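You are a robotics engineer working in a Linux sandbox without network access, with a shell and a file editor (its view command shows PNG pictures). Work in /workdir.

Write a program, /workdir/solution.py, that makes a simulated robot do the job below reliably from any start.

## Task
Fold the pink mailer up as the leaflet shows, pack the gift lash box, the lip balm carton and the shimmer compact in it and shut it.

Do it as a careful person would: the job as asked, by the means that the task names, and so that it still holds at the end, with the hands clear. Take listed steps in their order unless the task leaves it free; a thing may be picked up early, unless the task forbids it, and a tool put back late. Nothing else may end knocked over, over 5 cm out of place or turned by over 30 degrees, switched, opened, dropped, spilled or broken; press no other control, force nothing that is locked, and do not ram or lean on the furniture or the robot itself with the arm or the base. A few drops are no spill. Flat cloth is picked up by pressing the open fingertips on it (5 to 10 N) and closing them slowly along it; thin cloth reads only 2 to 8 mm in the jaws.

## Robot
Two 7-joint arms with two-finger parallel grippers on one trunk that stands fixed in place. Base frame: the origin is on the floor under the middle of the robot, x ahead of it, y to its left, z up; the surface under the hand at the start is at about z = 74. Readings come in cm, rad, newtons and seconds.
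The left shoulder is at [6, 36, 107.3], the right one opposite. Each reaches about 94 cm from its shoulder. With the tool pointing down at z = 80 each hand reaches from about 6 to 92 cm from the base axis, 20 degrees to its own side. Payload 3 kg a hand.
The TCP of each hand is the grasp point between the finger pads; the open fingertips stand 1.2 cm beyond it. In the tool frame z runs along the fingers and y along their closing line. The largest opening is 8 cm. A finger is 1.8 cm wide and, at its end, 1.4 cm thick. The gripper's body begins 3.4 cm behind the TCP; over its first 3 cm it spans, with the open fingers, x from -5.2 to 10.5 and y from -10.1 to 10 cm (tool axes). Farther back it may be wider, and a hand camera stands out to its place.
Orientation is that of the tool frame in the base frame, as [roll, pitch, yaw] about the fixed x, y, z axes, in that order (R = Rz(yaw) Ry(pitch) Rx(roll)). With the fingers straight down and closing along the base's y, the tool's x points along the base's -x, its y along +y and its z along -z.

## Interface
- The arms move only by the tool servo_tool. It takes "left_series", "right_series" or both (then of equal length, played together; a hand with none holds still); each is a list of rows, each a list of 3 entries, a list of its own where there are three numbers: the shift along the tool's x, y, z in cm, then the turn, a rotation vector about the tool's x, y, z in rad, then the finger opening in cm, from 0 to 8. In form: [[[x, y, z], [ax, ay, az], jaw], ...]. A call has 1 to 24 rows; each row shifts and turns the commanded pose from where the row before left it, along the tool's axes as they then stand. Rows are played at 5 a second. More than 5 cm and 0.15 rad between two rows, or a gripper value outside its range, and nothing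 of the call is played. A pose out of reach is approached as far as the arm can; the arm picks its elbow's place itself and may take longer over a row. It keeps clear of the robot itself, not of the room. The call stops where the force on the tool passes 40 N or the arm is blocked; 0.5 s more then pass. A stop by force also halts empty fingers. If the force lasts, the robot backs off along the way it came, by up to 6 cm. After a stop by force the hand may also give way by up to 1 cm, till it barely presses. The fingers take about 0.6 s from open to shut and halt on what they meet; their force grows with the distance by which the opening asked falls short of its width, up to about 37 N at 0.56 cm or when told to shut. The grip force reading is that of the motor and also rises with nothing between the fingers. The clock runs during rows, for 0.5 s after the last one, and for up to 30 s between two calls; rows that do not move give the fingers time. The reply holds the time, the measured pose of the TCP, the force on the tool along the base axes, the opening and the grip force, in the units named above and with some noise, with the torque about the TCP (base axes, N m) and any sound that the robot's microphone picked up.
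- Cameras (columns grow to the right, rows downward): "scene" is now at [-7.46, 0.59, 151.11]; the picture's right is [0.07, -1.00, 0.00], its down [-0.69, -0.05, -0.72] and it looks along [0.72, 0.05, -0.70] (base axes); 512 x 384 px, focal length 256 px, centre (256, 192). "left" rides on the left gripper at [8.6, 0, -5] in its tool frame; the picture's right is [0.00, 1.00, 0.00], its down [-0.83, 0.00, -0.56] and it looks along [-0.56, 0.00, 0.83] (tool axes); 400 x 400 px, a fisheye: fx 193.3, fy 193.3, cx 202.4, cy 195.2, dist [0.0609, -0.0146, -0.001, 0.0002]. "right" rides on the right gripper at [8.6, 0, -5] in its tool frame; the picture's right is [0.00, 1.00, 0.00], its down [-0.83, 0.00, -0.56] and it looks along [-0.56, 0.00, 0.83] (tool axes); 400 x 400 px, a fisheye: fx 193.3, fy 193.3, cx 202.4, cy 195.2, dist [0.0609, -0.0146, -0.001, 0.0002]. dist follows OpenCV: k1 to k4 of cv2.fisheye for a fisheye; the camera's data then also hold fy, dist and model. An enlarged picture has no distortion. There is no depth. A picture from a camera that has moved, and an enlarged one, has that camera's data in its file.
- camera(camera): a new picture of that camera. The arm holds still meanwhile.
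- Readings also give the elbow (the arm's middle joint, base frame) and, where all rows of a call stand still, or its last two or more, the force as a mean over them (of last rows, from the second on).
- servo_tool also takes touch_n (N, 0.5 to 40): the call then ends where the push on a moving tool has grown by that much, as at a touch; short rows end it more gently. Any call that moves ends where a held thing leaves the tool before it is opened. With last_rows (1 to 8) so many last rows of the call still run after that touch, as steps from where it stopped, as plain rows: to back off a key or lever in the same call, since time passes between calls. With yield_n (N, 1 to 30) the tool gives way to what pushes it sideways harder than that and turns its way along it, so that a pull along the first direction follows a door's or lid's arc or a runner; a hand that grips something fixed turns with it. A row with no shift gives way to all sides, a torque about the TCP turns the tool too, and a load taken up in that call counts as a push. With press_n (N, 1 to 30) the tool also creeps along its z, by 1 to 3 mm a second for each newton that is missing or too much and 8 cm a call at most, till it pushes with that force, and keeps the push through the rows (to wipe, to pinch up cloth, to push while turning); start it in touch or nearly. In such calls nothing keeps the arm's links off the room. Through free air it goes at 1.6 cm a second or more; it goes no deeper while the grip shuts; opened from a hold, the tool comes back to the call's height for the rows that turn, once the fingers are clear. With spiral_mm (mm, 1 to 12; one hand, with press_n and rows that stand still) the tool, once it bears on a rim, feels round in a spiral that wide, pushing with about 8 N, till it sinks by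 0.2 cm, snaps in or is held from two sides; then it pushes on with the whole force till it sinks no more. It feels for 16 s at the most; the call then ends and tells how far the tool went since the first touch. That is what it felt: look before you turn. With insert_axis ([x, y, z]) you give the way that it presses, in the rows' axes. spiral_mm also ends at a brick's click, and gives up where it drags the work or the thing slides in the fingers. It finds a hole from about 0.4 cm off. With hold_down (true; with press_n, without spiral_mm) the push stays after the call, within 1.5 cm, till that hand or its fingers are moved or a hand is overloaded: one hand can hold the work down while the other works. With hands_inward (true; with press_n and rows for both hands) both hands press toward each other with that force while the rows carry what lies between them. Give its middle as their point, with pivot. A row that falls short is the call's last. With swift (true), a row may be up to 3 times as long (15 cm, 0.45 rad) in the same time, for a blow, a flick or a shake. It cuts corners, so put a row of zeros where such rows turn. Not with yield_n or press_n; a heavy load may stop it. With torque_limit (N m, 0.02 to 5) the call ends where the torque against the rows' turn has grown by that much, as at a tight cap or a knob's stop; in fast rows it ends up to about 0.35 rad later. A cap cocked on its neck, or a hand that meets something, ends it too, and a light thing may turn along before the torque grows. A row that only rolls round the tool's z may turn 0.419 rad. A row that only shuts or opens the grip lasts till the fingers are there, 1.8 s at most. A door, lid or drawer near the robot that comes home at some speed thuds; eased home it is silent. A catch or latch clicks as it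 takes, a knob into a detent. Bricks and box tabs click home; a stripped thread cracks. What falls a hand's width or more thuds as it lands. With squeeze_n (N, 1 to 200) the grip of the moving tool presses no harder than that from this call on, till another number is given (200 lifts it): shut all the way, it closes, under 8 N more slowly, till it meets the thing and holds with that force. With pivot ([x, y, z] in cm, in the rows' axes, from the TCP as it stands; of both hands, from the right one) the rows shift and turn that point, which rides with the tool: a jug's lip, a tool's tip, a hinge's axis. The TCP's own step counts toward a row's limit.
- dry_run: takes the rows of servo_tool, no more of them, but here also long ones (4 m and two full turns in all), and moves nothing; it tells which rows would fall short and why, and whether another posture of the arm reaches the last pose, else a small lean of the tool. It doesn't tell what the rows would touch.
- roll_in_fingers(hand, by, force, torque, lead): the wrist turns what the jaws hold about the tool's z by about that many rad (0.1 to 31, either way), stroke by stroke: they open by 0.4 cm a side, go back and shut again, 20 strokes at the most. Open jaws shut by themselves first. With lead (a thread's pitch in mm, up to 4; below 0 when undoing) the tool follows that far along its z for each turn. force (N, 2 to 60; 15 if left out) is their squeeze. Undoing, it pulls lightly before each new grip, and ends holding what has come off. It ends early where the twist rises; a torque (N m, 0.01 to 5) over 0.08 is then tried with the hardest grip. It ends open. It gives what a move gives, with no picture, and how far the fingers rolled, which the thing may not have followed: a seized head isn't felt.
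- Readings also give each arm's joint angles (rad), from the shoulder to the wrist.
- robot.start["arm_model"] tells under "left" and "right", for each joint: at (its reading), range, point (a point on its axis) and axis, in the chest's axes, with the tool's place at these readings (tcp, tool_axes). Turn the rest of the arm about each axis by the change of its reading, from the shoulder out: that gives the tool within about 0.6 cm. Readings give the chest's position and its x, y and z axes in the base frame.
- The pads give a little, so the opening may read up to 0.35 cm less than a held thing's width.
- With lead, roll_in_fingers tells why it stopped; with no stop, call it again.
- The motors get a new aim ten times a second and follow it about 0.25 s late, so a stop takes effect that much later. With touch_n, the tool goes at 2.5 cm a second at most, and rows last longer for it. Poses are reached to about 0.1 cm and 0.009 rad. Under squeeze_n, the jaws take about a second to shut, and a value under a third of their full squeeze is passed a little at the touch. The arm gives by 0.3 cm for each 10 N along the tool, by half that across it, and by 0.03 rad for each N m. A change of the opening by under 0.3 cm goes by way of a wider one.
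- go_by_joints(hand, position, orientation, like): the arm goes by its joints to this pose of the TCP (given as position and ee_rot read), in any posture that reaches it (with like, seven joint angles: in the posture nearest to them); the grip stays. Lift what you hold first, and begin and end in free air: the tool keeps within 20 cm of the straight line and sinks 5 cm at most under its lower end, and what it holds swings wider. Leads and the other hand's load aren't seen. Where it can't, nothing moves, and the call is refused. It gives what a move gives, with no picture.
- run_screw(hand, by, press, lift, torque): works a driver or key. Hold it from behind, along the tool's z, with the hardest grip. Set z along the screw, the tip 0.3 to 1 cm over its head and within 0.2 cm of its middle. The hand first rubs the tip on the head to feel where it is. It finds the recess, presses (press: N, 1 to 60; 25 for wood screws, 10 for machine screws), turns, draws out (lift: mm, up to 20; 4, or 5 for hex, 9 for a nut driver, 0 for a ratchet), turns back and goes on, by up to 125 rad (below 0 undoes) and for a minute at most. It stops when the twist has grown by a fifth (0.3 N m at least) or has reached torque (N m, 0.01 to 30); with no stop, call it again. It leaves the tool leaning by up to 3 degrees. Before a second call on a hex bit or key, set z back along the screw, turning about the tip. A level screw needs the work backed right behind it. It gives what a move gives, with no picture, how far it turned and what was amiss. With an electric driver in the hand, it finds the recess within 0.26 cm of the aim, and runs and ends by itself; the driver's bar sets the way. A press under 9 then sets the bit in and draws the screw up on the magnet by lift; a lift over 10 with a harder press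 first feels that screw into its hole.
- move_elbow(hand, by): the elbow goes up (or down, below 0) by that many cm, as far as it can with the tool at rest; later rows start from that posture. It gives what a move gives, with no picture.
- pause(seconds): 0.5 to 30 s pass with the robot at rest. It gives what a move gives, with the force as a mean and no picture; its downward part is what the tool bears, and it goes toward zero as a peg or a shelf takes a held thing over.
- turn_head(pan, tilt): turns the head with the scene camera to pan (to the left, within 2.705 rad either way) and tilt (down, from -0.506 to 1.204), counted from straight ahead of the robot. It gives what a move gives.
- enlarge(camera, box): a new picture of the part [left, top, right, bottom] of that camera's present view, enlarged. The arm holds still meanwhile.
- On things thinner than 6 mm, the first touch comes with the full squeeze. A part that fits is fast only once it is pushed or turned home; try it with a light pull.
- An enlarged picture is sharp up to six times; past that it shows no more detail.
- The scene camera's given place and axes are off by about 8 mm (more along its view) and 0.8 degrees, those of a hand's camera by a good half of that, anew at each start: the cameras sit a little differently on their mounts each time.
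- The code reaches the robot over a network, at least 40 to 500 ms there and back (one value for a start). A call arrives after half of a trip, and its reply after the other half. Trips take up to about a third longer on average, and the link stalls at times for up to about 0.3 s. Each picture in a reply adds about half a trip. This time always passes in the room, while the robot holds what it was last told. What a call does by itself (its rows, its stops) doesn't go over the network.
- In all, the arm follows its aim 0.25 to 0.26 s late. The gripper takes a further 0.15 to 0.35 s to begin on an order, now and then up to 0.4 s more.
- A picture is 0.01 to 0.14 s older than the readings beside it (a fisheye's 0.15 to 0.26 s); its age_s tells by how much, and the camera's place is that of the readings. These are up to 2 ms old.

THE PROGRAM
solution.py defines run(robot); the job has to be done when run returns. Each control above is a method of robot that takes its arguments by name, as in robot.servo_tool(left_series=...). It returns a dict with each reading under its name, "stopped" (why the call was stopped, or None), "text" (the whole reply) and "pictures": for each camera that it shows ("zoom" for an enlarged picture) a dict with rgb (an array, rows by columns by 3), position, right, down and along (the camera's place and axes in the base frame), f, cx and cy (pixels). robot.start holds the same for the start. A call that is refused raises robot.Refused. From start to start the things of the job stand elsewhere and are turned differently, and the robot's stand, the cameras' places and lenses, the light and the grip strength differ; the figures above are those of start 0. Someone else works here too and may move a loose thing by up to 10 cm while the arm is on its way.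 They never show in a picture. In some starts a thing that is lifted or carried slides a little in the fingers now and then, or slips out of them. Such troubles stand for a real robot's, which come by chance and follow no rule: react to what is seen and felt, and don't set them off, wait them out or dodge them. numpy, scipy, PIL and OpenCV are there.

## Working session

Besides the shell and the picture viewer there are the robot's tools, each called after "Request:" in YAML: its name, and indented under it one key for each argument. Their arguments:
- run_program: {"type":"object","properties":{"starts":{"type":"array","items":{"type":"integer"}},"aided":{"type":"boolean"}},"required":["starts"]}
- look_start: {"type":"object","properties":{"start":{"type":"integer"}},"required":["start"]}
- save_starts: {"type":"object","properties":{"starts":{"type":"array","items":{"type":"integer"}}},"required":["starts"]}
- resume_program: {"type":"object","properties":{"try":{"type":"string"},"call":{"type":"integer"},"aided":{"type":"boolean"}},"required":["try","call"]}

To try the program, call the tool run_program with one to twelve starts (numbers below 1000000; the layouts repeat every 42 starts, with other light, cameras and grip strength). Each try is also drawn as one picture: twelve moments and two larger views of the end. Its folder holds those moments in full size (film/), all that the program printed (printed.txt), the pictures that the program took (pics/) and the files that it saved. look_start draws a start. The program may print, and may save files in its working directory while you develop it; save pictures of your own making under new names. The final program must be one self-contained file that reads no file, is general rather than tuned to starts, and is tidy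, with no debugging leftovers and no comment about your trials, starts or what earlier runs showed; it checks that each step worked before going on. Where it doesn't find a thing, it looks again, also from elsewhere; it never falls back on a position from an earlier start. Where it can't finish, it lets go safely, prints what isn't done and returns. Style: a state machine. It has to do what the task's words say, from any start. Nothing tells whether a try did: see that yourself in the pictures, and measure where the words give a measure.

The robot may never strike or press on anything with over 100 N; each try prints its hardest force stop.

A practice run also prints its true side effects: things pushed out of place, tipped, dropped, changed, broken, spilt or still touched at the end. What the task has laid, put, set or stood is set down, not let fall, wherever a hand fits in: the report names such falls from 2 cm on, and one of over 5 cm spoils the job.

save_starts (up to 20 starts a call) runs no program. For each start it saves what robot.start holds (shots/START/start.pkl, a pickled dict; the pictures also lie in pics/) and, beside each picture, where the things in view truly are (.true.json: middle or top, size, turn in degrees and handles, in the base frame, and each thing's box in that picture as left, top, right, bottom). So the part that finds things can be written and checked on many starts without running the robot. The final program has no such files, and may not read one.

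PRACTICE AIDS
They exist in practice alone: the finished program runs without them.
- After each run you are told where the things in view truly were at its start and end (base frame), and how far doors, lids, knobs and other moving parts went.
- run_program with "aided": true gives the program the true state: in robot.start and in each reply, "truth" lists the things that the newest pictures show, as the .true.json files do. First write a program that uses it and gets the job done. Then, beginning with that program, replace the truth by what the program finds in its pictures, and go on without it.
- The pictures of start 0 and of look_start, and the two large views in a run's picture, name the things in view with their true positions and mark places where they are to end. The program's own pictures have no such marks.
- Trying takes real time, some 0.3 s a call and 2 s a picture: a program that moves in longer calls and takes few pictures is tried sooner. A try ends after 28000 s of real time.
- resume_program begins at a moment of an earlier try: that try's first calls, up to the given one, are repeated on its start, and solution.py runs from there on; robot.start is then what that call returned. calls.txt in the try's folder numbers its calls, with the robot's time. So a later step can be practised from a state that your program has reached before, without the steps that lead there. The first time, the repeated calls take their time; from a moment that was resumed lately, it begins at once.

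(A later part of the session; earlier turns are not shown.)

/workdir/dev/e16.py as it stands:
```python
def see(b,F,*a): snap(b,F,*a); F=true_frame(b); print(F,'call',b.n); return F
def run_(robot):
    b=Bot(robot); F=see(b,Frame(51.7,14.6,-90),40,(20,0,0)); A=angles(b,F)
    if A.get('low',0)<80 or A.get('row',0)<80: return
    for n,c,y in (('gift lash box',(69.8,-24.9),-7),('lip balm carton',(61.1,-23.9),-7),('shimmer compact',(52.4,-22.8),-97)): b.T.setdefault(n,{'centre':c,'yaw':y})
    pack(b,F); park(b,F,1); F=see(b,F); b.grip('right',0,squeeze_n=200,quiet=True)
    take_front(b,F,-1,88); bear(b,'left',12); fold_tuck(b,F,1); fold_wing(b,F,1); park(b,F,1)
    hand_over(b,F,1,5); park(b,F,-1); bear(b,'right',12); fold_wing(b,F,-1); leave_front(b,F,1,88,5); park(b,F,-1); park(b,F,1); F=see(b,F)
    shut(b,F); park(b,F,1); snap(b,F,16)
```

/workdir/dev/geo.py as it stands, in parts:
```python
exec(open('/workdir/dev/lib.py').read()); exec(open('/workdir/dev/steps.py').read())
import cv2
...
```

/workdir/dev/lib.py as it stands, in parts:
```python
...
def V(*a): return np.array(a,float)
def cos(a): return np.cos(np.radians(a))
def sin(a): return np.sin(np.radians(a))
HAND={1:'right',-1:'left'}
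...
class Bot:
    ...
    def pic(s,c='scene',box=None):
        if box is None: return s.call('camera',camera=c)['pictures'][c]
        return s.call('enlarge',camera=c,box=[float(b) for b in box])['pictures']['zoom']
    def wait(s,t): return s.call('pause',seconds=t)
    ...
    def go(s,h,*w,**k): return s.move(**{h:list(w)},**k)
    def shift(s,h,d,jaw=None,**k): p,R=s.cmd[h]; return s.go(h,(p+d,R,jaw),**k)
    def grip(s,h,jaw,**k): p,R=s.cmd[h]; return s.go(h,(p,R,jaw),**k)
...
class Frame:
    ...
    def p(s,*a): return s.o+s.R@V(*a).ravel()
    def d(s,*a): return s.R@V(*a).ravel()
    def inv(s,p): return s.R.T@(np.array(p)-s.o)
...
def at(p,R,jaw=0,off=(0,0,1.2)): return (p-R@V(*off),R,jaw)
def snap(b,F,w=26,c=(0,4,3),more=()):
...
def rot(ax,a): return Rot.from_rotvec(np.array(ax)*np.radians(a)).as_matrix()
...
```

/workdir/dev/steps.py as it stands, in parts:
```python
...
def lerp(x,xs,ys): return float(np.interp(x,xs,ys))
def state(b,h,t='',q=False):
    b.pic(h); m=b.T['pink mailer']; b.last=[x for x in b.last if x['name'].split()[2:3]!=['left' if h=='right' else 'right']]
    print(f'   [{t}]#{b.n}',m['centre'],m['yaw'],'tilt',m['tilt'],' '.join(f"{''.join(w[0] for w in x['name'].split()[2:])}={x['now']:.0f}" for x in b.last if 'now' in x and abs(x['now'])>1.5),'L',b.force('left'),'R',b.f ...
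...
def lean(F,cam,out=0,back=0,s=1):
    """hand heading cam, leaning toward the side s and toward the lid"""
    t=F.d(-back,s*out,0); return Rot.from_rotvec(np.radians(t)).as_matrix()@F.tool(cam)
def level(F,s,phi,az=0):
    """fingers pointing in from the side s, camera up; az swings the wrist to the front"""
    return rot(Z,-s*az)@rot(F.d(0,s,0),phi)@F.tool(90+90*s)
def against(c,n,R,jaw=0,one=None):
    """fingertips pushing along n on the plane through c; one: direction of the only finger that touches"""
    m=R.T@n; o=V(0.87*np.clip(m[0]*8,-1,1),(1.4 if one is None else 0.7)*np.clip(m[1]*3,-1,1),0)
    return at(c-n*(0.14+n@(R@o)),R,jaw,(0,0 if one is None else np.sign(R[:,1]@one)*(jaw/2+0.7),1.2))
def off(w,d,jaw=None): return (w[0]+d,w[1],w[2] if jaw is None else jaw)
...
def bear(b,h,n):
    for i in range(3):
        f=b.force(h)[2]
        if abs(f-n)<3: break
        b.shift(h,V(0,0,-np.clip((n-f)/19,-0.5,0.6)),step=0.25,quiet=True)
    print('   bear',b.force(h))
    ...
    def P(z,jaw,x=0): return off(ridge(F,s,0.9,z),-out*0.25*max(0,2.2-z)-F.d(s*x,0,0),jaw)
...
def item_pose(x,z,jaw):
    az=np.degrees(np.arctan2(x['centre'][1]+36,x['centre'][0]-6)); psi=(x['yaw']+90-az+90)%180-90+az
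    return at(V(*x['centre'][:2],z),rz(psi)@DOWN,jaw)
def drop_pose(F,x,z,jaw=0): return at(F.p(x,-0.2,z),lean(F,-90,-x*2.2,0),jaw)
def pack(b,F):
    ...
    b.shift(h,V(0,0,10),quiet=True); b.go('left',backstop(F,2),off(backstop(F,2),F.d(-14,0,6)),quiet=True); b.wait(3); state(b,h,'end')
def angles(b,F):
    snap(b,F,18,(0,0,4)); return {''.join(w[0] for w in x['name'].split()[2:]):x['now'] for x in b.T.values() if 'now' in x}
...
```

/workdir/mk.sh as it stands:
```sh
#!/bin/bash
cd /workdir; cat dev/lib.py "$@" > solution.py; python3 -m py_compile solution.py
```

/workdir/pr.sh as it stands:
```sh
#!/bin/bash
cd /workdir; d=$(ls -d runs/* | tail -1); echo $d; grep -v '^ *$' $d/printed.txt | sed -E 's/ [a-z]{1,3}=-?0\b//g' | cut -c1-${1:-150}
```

```bash
cd /workdir; ./pr.sh 200
```

```text
runs/049_start1
   snap#2 [52.0, 14.7, 74.1] -90.0 tilt 0 llw=1 lwt=87 rwt=87 low=90 lfe=90 liw=92 row=90 rfe=90 lbe=90 riw=93
Frame(52.03,14.67,-89.72) call 2
   snap#3 [52.0, 14.7, 74.1] -90.0 tilt 0 llw=1 lwt=87 rwt=87 low=90 lfe=90 liw=92 row=90 rfe=90 lbe=90 riw=93
[68.5, -22.3, 75.4]
#8 t=510.9 r e [-0.06 -0.02 -0.1 ] 0.3d F [-0.1, 0.7, -0.3] w 4.38 
   (left the tool) 4 4
#11 t=519.2 r e [0.18 0.27 1.31] 0.7d F [-0.7, 1.3, 21.6] w 2.09 
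   off right [0.15 0.26 1.39] [0.761, 0.857, 0.12, 1.585, 0.068, 0.559, 0.771]
#12 t=521.5 r e [0.15 0.26 1.39] 0.4d F [0.3, -0.7, 0.0] w 4.98 
   off right [-0.08 -0.29 -1.49] [0.757, 0.714, 0.12, 1.634, 0.068, 0.668, 0.787]
#13 t=522.9 r e [-0.08 -0.29 -1.49] 0.6d F [-1.5, -0.1, -0.3] w 4.98 
   [gift lash box]#14 [47.5, 28.7, 74.1] -71.0 tilt 0 rwt=85 rlw=-11 riw=94 row=90 rbe=90 rfe=90 bw=86 L [-0.3 -0.1 -0.3] R [-1.5 -0.1 -0.3] 
[0.07 0.87 0.8 ] 113.0
[60.1, -24.5, 75.4]
#19 t=534.0 r e [-0.08  0.02  0.01] 0.2d F [-0.2, -0.8, 0.5] w 4.45 
#21 t=541.5 r e [-0.1  -0.11 -0.06] 0.4d F [0.9, -0.5, -1.3] w 4.45 
   [lip balm carton]#24 [47.7, 29.6, 74.1] -78.0 tilt 0 rlw=-10 rwt=82 row=90 riw=97 rbe=90 rfe=90 L [-1.1 -0.6  0.5] R [ 0.6  0.4 -0.7] 
[-0.03 -0.23  2.4 ] -90.0
[52.4, -22.8, 75.4]
#29 t=555.5 r e [-0.13 -0.04  0.04] 0.0d F [0.5, 0.5, 0.1] w 4.83 
#31 t=561.5 r e [0.06 0.15 1.44] 1.9d F [-6.5, -8.5, 26.6] w 4.85 
   off right [0.12 0.25 1.53] [0.763, 0.756, 0.051, 1.691, -0.199, 0.805, 0.937]
#32 t=564.7 r e [0.12 0.25 1.53] 2.4d F [-0.2, -0.1, 1.7] w 5.53 
   off right [-0.15  0.12 -1.59] [0.791, 0.656, 0.04, 1.658, -0.206, 1.005, 0.949]
#33 t=566.1 r e [-0.15  0.12 -1.59] 2.1d F [0.3, -0.4, -0.3] w 5.53 
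   [shimmer compact]#34 [47.7, 29.6, 74.1] -78.0 tilt 0 rwt=82 rlw=-10 row=90 riw=97 rfe=90 rbe=90 L [ 0.9 -0.4  0.2] R [ 0.3 -0.4 -0.3] 
[ 4.87 -0.06  0.8 ] -88.0
   snap#36 [47.7, 29.5, 74.1] -78.0 tilt 0 llw=-1 lwt=87 tf=1 l=1 liw=93 low=90 lfe=90 bw=86 fw=87 rlw=-10
Frame(47.74,29.52,-77.92) call 36
   bear [-3.2 -4.9 17.9]
#46 t=590.4 r e [ 0.03 -0.1  -0.  ] 0.4d F [1.9, 0.1, 0.4] w 0.25 
#47 t=595.0 r e [ 0.02 -0.05  0.28] 0.8d F [0.2, 4.6, 3.8] w 0.25 
   [tuck]#49 [47.9, 28.8, 74.2] -78.0 tilt 1 tf=90 fw=88 rlw=-10 l=6 rwt=82 bw=86 L [-0.2 -1.2 15.5] R [0.2 3.8 4.1] 
   [tuck off]#52 [47.9, 28.9, 74.2] -78.0 tilt 0 fw=87 rlw=-10 bw=86 rfe=90 L [-2.4 -3.2 14.8] R [ 0.5 -0.1  0.1] 
   [wing 80]#54 [48.0, 29.4, 74.1] -76.0 tilt 0 rlw=82 rwt=82 fw=87 rbe=90 riw=97 row=90 L [-4.7  3.1 14.5] R [ 1.1 -0.4  0.3] 
   [wing in]#57 [48.7, 30.5, 74.2] -69.0 tilt 1 rlw=104 rwt=82 fw=87 rbe=90 riw=97 row=90 l=7 L [ 0.  11.7 13.8] R [  6.5 -12.6   2.8] 
   [wing shut]#60 [48.7, 30.7, 74.3] -68.0 tilt 1 rlw=106 rwt=82 fw=87 rbe=90 riw=97 row=90 l=9 L [-2.9 10.6 14.1] R [  5.7 -10.    2. ] 
   [wing off]#62 [48.1, 29.3, 74.1] -76.0 tilt 0 fw=87 rlw=62 rwt=82 rbe=90 row=90 riw=97 bw=91 L [-2.3  3.2 12.4] R [-0.1 -0.4  0.3] 
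   off right [ 0.78 -3.57  2.27] [0.829, 0.625, 0.176, 1.745, -0.185, 0.771, -0.675]
#64 t=633.3 r e [ 0.78 -3.57  2.27] 0.4d F [1.0, 0.7, -0.1] w 3.99 
e arm can: row 17 (row 17: the arm would meet the other arm; short by 1.9 cm and 0.0 rad)
right joints allow a turn about the tool's z of: [0.0, -1.571]
chest position: [-0.03, -0.01, 107.3]
chest axes: [[1.0, 0.0, 0.0003], [0.0, 1.0, 0.0002], [-0.0003, -0.0002, 1.0]]
head pan, tilt: [-0.014, 0.831]
ABORT
```

```bash
cd /workdir
python3 - <<'E'
s=open('dev/steps.py').read()
a=s.index("def drop_pose"); e=s.index("def angles")
s=s[:a]+'''def drop_pose(F,x,z,jaw=0): return at(F.p(x,0,z),lean(F,-90,-x*2.2*(abs(x)<9),0),jaw)
def pack(b,F):
    h='right'
    for n,x,w in(('gift lash box',-4.9,4.5),('lip balm carton',-0.1,4.5),('shimmer compact',4.9,5)):
        t=b.T[n]
        b.go(h,item_pose(t,88,8),item_pose(t,80,8),quiet=True); b.pic(h); t=b.T[n]; print(t['centre'])
        b.go(h,item_pose(t,77.5,8),quiet=True); b.go(h,item_pose(t,75.15,8),step=0.8,quiet=True); b.grip(h,0,squeeze_n=20)
        b.go(h,item_pose(t,85,0),drop_pose(F,28,11),drop_pose(F,x,11),drop_pose(F,x,4),quiet=True); b.go(h,drop_pose(F,x,2.2),step=0.5)
        b.grip(h,w+0.5,quiet=True); b.go(h,drop_pose(F,x,11,w+0.5),quiet=True); state(b,h,n); print(F.inv(b.T[n]['centre']),b.T[n]['yaw'])
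        b.go(h,drop_pose(F,28,11,8),quiet=True)
TOP=6.42; HY=6.89; LAM=-4.5
def lid_pt(F,x,lam,r): return F.p(x,HY-r*sin(lam),TOP+r*cos(lam))
def tuck_grip(F,s,t,jaw,x=5.8,lam=-3):
    Q=rot(F.d(1,0,0),t+lam)
    return at(lid_pt(F,0,lam,12.46)+Q@F.d(s*x,0,3.2),Q@level(F,s,70),jaw)
def fold_tuck(b,F,s):
    h=HAND[s]
    b.go(h,tuck_grip(F,s,0,5,18),tuck_grip(F,s,0,5),quiet=True); b.grip(h,0)
    b.go(h,*[tuck_grip(F,s,t,0) for t in np.linspace(0,92,14)]); b.wait(1); state(b,h,'tuck')
    b.go(h,*[tuck_grip(F,s,t,0) for t in np.linspace(92,48,5)],tuck_grip(F,s,48,3),quiet=True)
    b.go(h,tuck_grip(F,s,48,3,19),quiet=True); state(b,h,'tuck off')
def wing_push(F,s,a): return against(lid_pt(F,s*9.22,LAM,6)+F.d(s*cos(a),-sin(a),0)*3.4,F.d(-s*sin(a),-cos(a),0),level(F,s,88))
def wing_jaws(F,s,x,front,gap,jaw=None): return at(lid_pt(F,s*x,LAM,6)+F.d(0,gap/2-front,0),level(F,s,88),gap if jaw is None else jaw)
def fold_wing(b,F,s):
    h=HAND[s]; P=lambda a: wing_push(F,s,a)
    b.go(h,off(P(-30),F.d(s*7,0,0)),P(-30),*[P(a) for a in np.linspace(-10,80,9)],quiet=True); state(b,h,'wing 80')
    b.go(h,*[wing_jaws(F,s,9.95,3.4,j) for j in (1,2,3,4.4,4.4,4.4)],quiet=True)
    b.go(h,wing_jaws(F,s,6.2,3.4,4.4),step=0.6,quiet=True); state(b,h,'wing in')
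    b.go(h,*[wing_jaws(F,s,6.2,f,j) for f,j in ((3,3.7),(2.5,3.0),(2,2.3),(1.4,1.6))],wing_jaws(F,s,6.2,0.8,1,0),quiet=True); b.wait(5); state(b,h,'wing shut')
    b.go(h,*[wing_jaws(F,s,6.2,f,j) for f,j in ((1.5,2),(2.4,3.2),(3.4,4.4),(3.4,4.4))],wing_jaws(F,s,10.5,3.4,4.4),step=1.2,quiet=True); b.go(h,wing_jaws(F,s,19,3.4,4.4),quiet=True); state(b,h,'wing off')
def backstop(F,y=0,x=-6.0):
    R=level(F,-1,72,-25); return off(against(F.p(x,6.72,4.2),F.d(0,-1,0),R),F.d(0,y,0))
def corner(F,lam,t,phi,give=0,jaw=4.0,x=-5.5):
    R=lean(F,0,0,-phi); sy=-np.sign(R[:,1]@F.d(0,1,0)); th=lam+t
    n=F.d(0,cos(th),sin(th)); c=lid_pt(F,x,lam,12.46)+F.d(0,-sin(th),cos(th))*2.9+n*(0.14+1.4*max(0,sin(90+phi-th)))
    return at(c+F.d(0,give,0),R,jaw,(0,sy*jaw/2,1.2))
def on_lid(F,lam,phi,jaw,r=9.2,x=-5.5):
    R=lean(F,0,0,-phi); sy=np.sign(R[:,1]@F.d(0,1,0))
    return at(lid_pt(F,x,lam,r)+F.d(0,cos(lam),sin(lam))*0.14,R,jaw,(0,sy*jaw/2,1.2))
LID=[(-4,30,0,0),(-4,50,0,0),(-1,65,0,0),(3,80,0,0),(8,95,0,0),(14,105,3,0),(22,110,8,0.1),(30,112,13,0.3),(38,113,18,0.45),(46,113,23,0.6),(53,113,28,0.65),(59,113,32,0.7),(64,113,35,0.7),(68,112,35,0.7),(71,110,35,0.7)]
def shut(b,F):
    h='right'
    b.go('left',off(backstop(F,3),F.d(-14,0,8)),off(backstop(F,3),F.d(-8,0,0)),backstop(F,1),quiet=True); b.go('left',backstop(F),step=0.4,quiet=True)
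    W=[corner(F,*k) for k in LID]
    b.go(h,off(W[0],F.d(24,0,5)),off(W[0],V(0,0,5)),W[0],quiet=True)
    for a,e in((1,4),(4,6),(6,8),(8,10),(10,13),(13,15)): b.go(h,*W[a:e],step=1,quiet=True); state(b,h,'lid %d %d'%LID[e-1][:2]); snap(b,F,16,(0,0,8))
    b.go(h,*[on_lid(F,lerp(k,[0,1],[71,76]),35*(1-k),4+2.5*k) for k in np.linspace(0.2,1,6)],quiet=True); state(b,h,'on lid')
    b.go(h,on_lid(F,92,0,6.5),step=0.5,quiet=True); b.wait(2); state(b,h,'pressed')
    b.shift(h,V(0,0,10),quiet=True); b.go('left',backstop(F,2),off(backstop(F,2),F.d(-14,0,6)),quiet=True); b.wait(3); state(b,h,'end')
'''+s[e:]
open('dev/steps.py','w').write(s)
s=open('dev/e16.py').read()
s=s.replace("bear(b,'left',12); fold_tuck(b,F,1);","bear(b,'left',12); F=see(b,F); fold_tuck(b,F,1); F=see(b,F);").replace("bear(b,'right',12); fold_wing","bear(b,'right',12); F=see(b,F); fold_wing")
open('dev/e16.py','w').write(s)
E
./mk.sh dev/steps.py dev/kin.py dev/e16.py
```

```text
(no output)
```

Request:
resume_program:
  try: "047_start1"
  call: 223
  aided: true

```text
start 1: the program ran to its end; ended at 706 s after 98 calls; force stops 0; side effects: none; picture: runs/050_start1/film.png
truly, at the start (base frame, cm): pink mailer middle [55.9, 10.0, 74.1], turned -86.0 degrees; gift lash box middle [69.8, -24.9, 75.4], turned -7.0 degrees; pink mailer inside top [56.3, 10.0, 74.3], turned -86.0 degrees; lip balm carton middle [61.1, -23.9, 75.4], turned -7.0 degrees; shimmer compact middle [52.4, -22.8, 75.4], turned -97.0 degrees; pink mailer left back ear middle [64.3, 23.5, 74.1], turned to 0.0 degrees (shut 90.0, open 0.0); pink mailer left lid wing middle [74.1, 23.0, 74.1], turned to 0.0 degrees (shut 90.0, open 0.0); pink mailer left outer wall middle [54.9, 23.4, 74.1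], turned to 0.0 degrees (shut 90.0, open 0.0); pink mailer left wall top middle [54.6, 26.9, 74.1], turned to 0.0 degrees (shut 90.0, open 0.0); pink mailer left inner wall middle [54.4, 30.3, 74.1], turned to 0.0 degrees (shut 90.0, open 0.0); pink mailer back wall middle [65.5, 10.7, 74.1], turned to -0.0 degrees (shut 90.0, open 0.0); pink mailer lid middle [74.8, 11.5, 74.1], turned to 0.0 degrees (shut 90.0, open 0.0); gift board middle [61.1, -23.9, 74.3], turned -97.0 degrees; pink mailer left front ear middle [45.6, 22.1, 74.1], turned to -0.0 degrees (shut 90.0, open 0.0); pink mailer tuck flap middle [83.8, 12.2, 74.1], turned to -0.0 degrees (shut 90.0, open 0.0); pink mailer front wall middle [46.5, 9.2, 74.1], turned to 0.0 degrees (shut 90.0, open 0.0)
truly, at the end (base frame, cm): pink mailer middle [52.8, 14.6, 74.1], turned -90.0 degrees; gift lash box middle [53.0, 20.1, 75.1], turned -90.0 degrees; pink mailer inside top [53.2, 14.6, 74.3], turned -90.0 degrees; lip balm carton middle [52.9, 15.5, 75.1], turned -90.0 degrees; shimmer compact middle [52.9, 9.5, 75.1], turned -89.0 degrees; pink mailer back wall middle [59.3, 14.6, 77.3], turned to 87.0 degrees (shut 90.0, open 0.0); pink mailer tuck flap middle [58.7, 14.6, 95.2], turned to 39.0 degrees (shut 90.0, open 0.0); pink mailer left inner wall middle [52.7, 24.2, 77.4], turned to 92.9 degrees (shut 90.0, open 0.0); pink mailer left lid wing middle [57.6, 23.3, 87.0], turned to 102.0 degrees (shut 90.0, open 0.0); pink mailer left wall top middle [52.7, 24.6, 80.5], turned to 86.4 degrees (shut 90.0, open 0.0); pink mailer left outer wall middle [52.7, 24.9, 77.3], turned to 89.5 degrees (shut 90.0, open 0.0); pink mailer lid middle [59.9, 14.6, 86.7], turned to -0.9 degrees (shut 90.0,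 open 0.0); pink mailer front wall middle [46.2, 14.6, 77.3], turned to 87.3 degrees (shut 90.0, open 0.0); pink mailer right inner wall middle [52.8, 4.9, 77.4], turned to 94.0 degrees (shut 90.0, open 0.0); pink mailer right lid wing middle [57.6, 5.1, 87.0], turned to 82.4 degrees (shut 90.0, open 0.0); pink mailer right wall top middle [52.8, 4.6, 80.5], turned to 85.4 degrees (shut 90.0, open 0.0)
truly, parts that move: pink mailer left back ear turns from 90 (shut) to 0 (open) degrees: 0 at the start, 0 to 89.6 on the way, 89.6 at the end; pink mailer left lid wing turns from 90 (shut) to 0 (open) degrees: 0 at the start, 0 to 172 on the way, 102 at the end; pink mailer left outer wall turns from 90 (shut) to 0 (open) degrees: 0 at the start, 0 to 89.6 on the way, 89.5 at the end; pink mailer left wall top turns from 90 (shut) to 0 (open) degrees: 0 at the start, 0 to 86.8 on the way, 86.4 at the end; pink mailer left inner wall turns from 90 (shut) to 0 (open) degrees: 0 at the start, 0 to 92.9 on the way, 92.9 at the end; pink mailer back wall turns from 90 (shut) to 0 (open) degrees: -0 at the start, -0 to 89.9 on the way, 87 at the end; pink mailer lid turns from 90 (shut) to 0 (open) degrees: 0 at the start, -3.6 to 2.5 on the way, -0.9 at the end; pink mailer left front ear turns from 90 (shut) to 0 (open) degrees: -0 at the start, -0 to 89.6 on the way, 89.5 at the end
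```

```bash
cd /workdir; ./pr.sh 200
```

```text
runs/050_start1
   snap#2 [52.0, 14.7, 74.1] -90.0 tilt 0 llw=1 lwt=87 rwt=87 low=90 lfe=90 liw=92 row=90 rfe=90 lbe=90 riw=93
Frame(52.03,14.67,-89.72) call 2
   snap#3 [52.0, 14.7, 74.1] -90.0 tilt 0 llw=1 lwt=87 rwt=87 low=90 lfe=90 liw=92 row=90 rfe=90 lbe=90 riw=93
[68.5, -22.3, 75.4]
#8 t=511.0 r e [-0.12 -0.13 -0.06] 0.5d F [-0.2, 0.7, -0.1] w 4.36 
#11 t=520.8 r e [0.07 0.06 0.  ] 0.3d F [-1.1, -0.8, -0.5] w 4.35 
   [gift lash box]#14 [52.0, 14.7, 74.1] -90.0 tilt 0 bw=86 fw=87 rwt=87 riw=93 L [ 0.5 -0.5 -0.2] R [ 1.2 -0.5 -0.3] 
[-5.03  0.19  1.1 ] -90.0
[60.3, -24.3, 75.4]
#20 t=537.3 r e [ 0.03  0.14 -0.04] 0.3d F [-0.1, -0.9, 2.3] w 4.45 
#23 t=546.9 r e [0.12 0.1  0.02] 0.3d F [0.6, 0.6, -0.9] w 4.45 
   [lip balm carton]#26 [52.0, 14.7, 74.1] -90.0 tilt 0 bw=86 fw=87 rwt=87 riw=93 L [ 0.8  1.1 -0.8] R [ 0.1 -0.3 -0.9] 
[-0.23 -0.03  1.1 ] -90.0
[52.4, -22.8, 75.4]
#32 t=561.7 r e [-0.07  0.02 -0.08] 0.2d F [-0.1, -0.1, -0.3] w 4.84 
   off right [ 0.12  0.22 -0.27] [0.815, 0.773, -0.003, 1.655, -0.168, 0.853, 0.927]
#34 t=568.0 r e [ 0.   -0.1   0.43] 0.2d F [-1.1, -2.1, 4.7] w 4.84 
   off right [ 0.01 -0.11  0.48] [0.813, 0.787, -0.005, 1.662, -0.169, 0.833, 0.927]
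   [shimmer compact]#37 [52.0, 14.6, 74.1] -90.0 tilt 0 rwt=87 riw=93 row=90 rbe=90 rfe=90 bw=86 fw=87 L [ 0.7  0.8 -0.3] R [0.4 0.3 0. ] 
[5.07 0.04 1.1 ] -90.0
   snap#40 [52.0, 14.6, 74.1] -90.0 tilt 0 llw=1 rwt=87 lwt=87 row=90 rfe=90 low=90 lfe=90 riw=93 liw=92 rbe=90
Frame(52.03,14.60,-89.72) call 40
   bear [-3.1  1.4  9.5]
   snap#48 [52.1, 14.6, 74.1] -90.0 tilt 0 lfe=90 fw=87 liw=93 lwt=87 low=90 lbe=90 bw=86 rfe=90 llw=1 riw=93
Frame(52.10,14.64,-89.50) call 48
   off right [-0.04  0.06 -0.39] [0.33, 0.506, 0.201, 1.885, 1.595, 0.922, 0.876]
#50 t=596.0 r e [-0.05 -0.02  0.04] 0.1d F [-0.3, -1.3, -0.4] w 0.27 
#51 t=600.4 r e [ 0.1  -0.01  0.17] 0.4d F [-1.4, -1.1, -0.7] w 0.27 
   [tuck]#53 [52.3, 14.6, 74.2] -90.0 tilt 0 fw=87 tf=90 l=2 rwt=87 bw=86 L [ 3.1 -1.8  8.5] R [-0.9  2.  -1.2] 
   [tuck off]#56 [52.2, 14.5, 74.2] -90.0 tilt 0 fw=87 bw=86 rfe=90 L [ 1.2 -0.2  8.9] R [-0.1  0.  -0.1] 
   snap#57 [52.2, 14.6, 74.1] -90.0 tilt 0 lfe=90 fw=87 liw=93 lwt=87 low=90 lbe=90 bw=86 rfe=90 llw=1
Frame(52.20,14.57,-89.50) call 57
   [wing 80]#59 [52.2, 14.6, 74.2] -90.0 tilt 0 rlw=70 fw=87 rwt=86 rbe=90 row=90 riw=93 l=2 L [-1.2  0.9  9.4] R [ 0.3 -3.2 -1.2] 
   [wing in]#62 [52.3, 14.7, 74.2] -89.0 tilt 0 rlw=139 fw=87 l=-4 rwt=86 rbe=90 riw=93 tf=47 L [ 0.2  0.5 11.1] R [-1.5 -0.2 -0.2] 
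   [wing shut]#65 [52.3, 14.8, 74.1] -89.0 tilt 0 rlw=172 fw=87 rwt=86 rbe=90 tf=47 riw=93 L [1.1 1.9 9.5] R [-1.8 -0.5 -0.2] 
   [wing off]#68 [52.2, 14.6, 74.2] -90.0 tilt 0 fw=87 rlw=102 rwt=86 rbe=90 bw=88 row=90 riw=93 L [-0.4  1.6  9.9] R [-0.2  0.1  0.4] 
   bear [-4.  -4.4 13.2]
   snap#77 [52.5, 14.6, 74.1] -90.0 tilt 0 fw=87 rfe=90 riw=93 rwt=86 row=90 rbe=90 bw=85 rlw=102 lfe=90 liw=93 lwt=87
Frame(52.49,14.63,-89.77) call 77
   off left [-0.04  0.41 -0.05] [-0.138, 0.653, -0.091, 2.089, 1.388, 1.665, 0.38]
   [wing 80]#80 [52.5, 14.7, 74.2] -90.0 tilt 0 llw=73 fw=88 lwt=86 low=90 liw=93 bw=90 L [ 0.9  1.2 -1.1] R [-1.7 -3.5 13.5] 
   [wing in]#83 [52.6, 14.6, 74.1] -90.0 tilt 0 llw=138 fw=87 l=-2 lwt=86 liw=93 low=90 tf=39 bw=90 L [-1.9  1.   0.2] R [-0.5 -0.9 12.4] 
   [wing shut]#86 [52.6, 14.6, 74.1] -90.0 tilt 0 llw=172 fw=87 l=2 lwt=86 tf=39 liw=93 bw=87 low=90 L [-3.2  0.8  3.2] R [ 0.1 -2.3 12.1] 
   off left [-0.22 -0.36 -0.  ] [-0.148, 0.686, -0.066, 2.028, 1.396, 1.663, 0.419]
   [wing off]#89 [52.6, 14.6, 74.1] -90.0 tilt 0 fw=87 llw=102 lwt=86 bw=87 low=90 liw=93 L [-0.5 -0.1  0.1] R [-0.2 -0.6  8.4] 
   snap#94 [52.8, 14.6, 74.1] -90.0 tilt 0 rlw=82 rwt=85 lwt=86 llw=102 row=90 low=90 rfe=90 riw=94 liw=93 tf=39
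Frame(52.77,14.60,-89.72) call 94
   off right [ 0.1  -1.01  2.82] [0.623, 1.031, 0.38, 0.684, -0.33, 1.464, -0.71]
#98 t=706.3 r e [ 0.1  -1.01  2.82] 0.3d F [0.2, 0.9, -0.3] w 3.97 
: [0.623, 1.031, 0.38, 0.684, -0.33, 1.464, -0.71]
right_elbow: [29.36, -15.2, 116.98]
right joints allow a turn about the tool's z of: [2.793, -2.967]
chest position: [-0.01, -0.01, 107.31]
chest axes: [[1.0, 0.0, 0.0001], [0.0, 1.0, 0.0002], [-0.0001, -0.0002, 1.0]]
head pan, tilt: [-0.014, 0.831]
ABORT
```

```bash
cd /workdir; ls; ls dev runs | head -120
```

```text
__pycache__
dev
mk.sh
mont.py
pics
pr.sh
runs
shots
show_layouts.py
solution.py
start0
dev:
e1.py
e10.py
e11.py
e12.py
e13.py
e14.py
e15.py
e16.py
e2.py
e3.py
e4.py
e5.py
e6.py
e7.py
e8.py
e9.py
geo.py
kin.py
lay.py
lib.py
post.py
steps.py

runs:
003_start1
004_start1
005_start1
006_start1
007_start1
008_start1
009_start1
010_start1
011_start1
012_start1
013_start1
014_start1
015_start1
016_start1
017_start1
018_start1
019_start1
020_start1
021_start1
022_start1
023_start1
024_start1
025_start1
026_start1
027_start1
028_start1
029_start1
030_start1
031_start1
032_start1
033_start1
034_start1
035_start1
036_start1
037_start1
038_start1
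039_start1
040_start1
041_start1
042_start1
043_start1
044_start1
045_start1
046_start1
047_start1
048_start1
049_start1
050_start1
```

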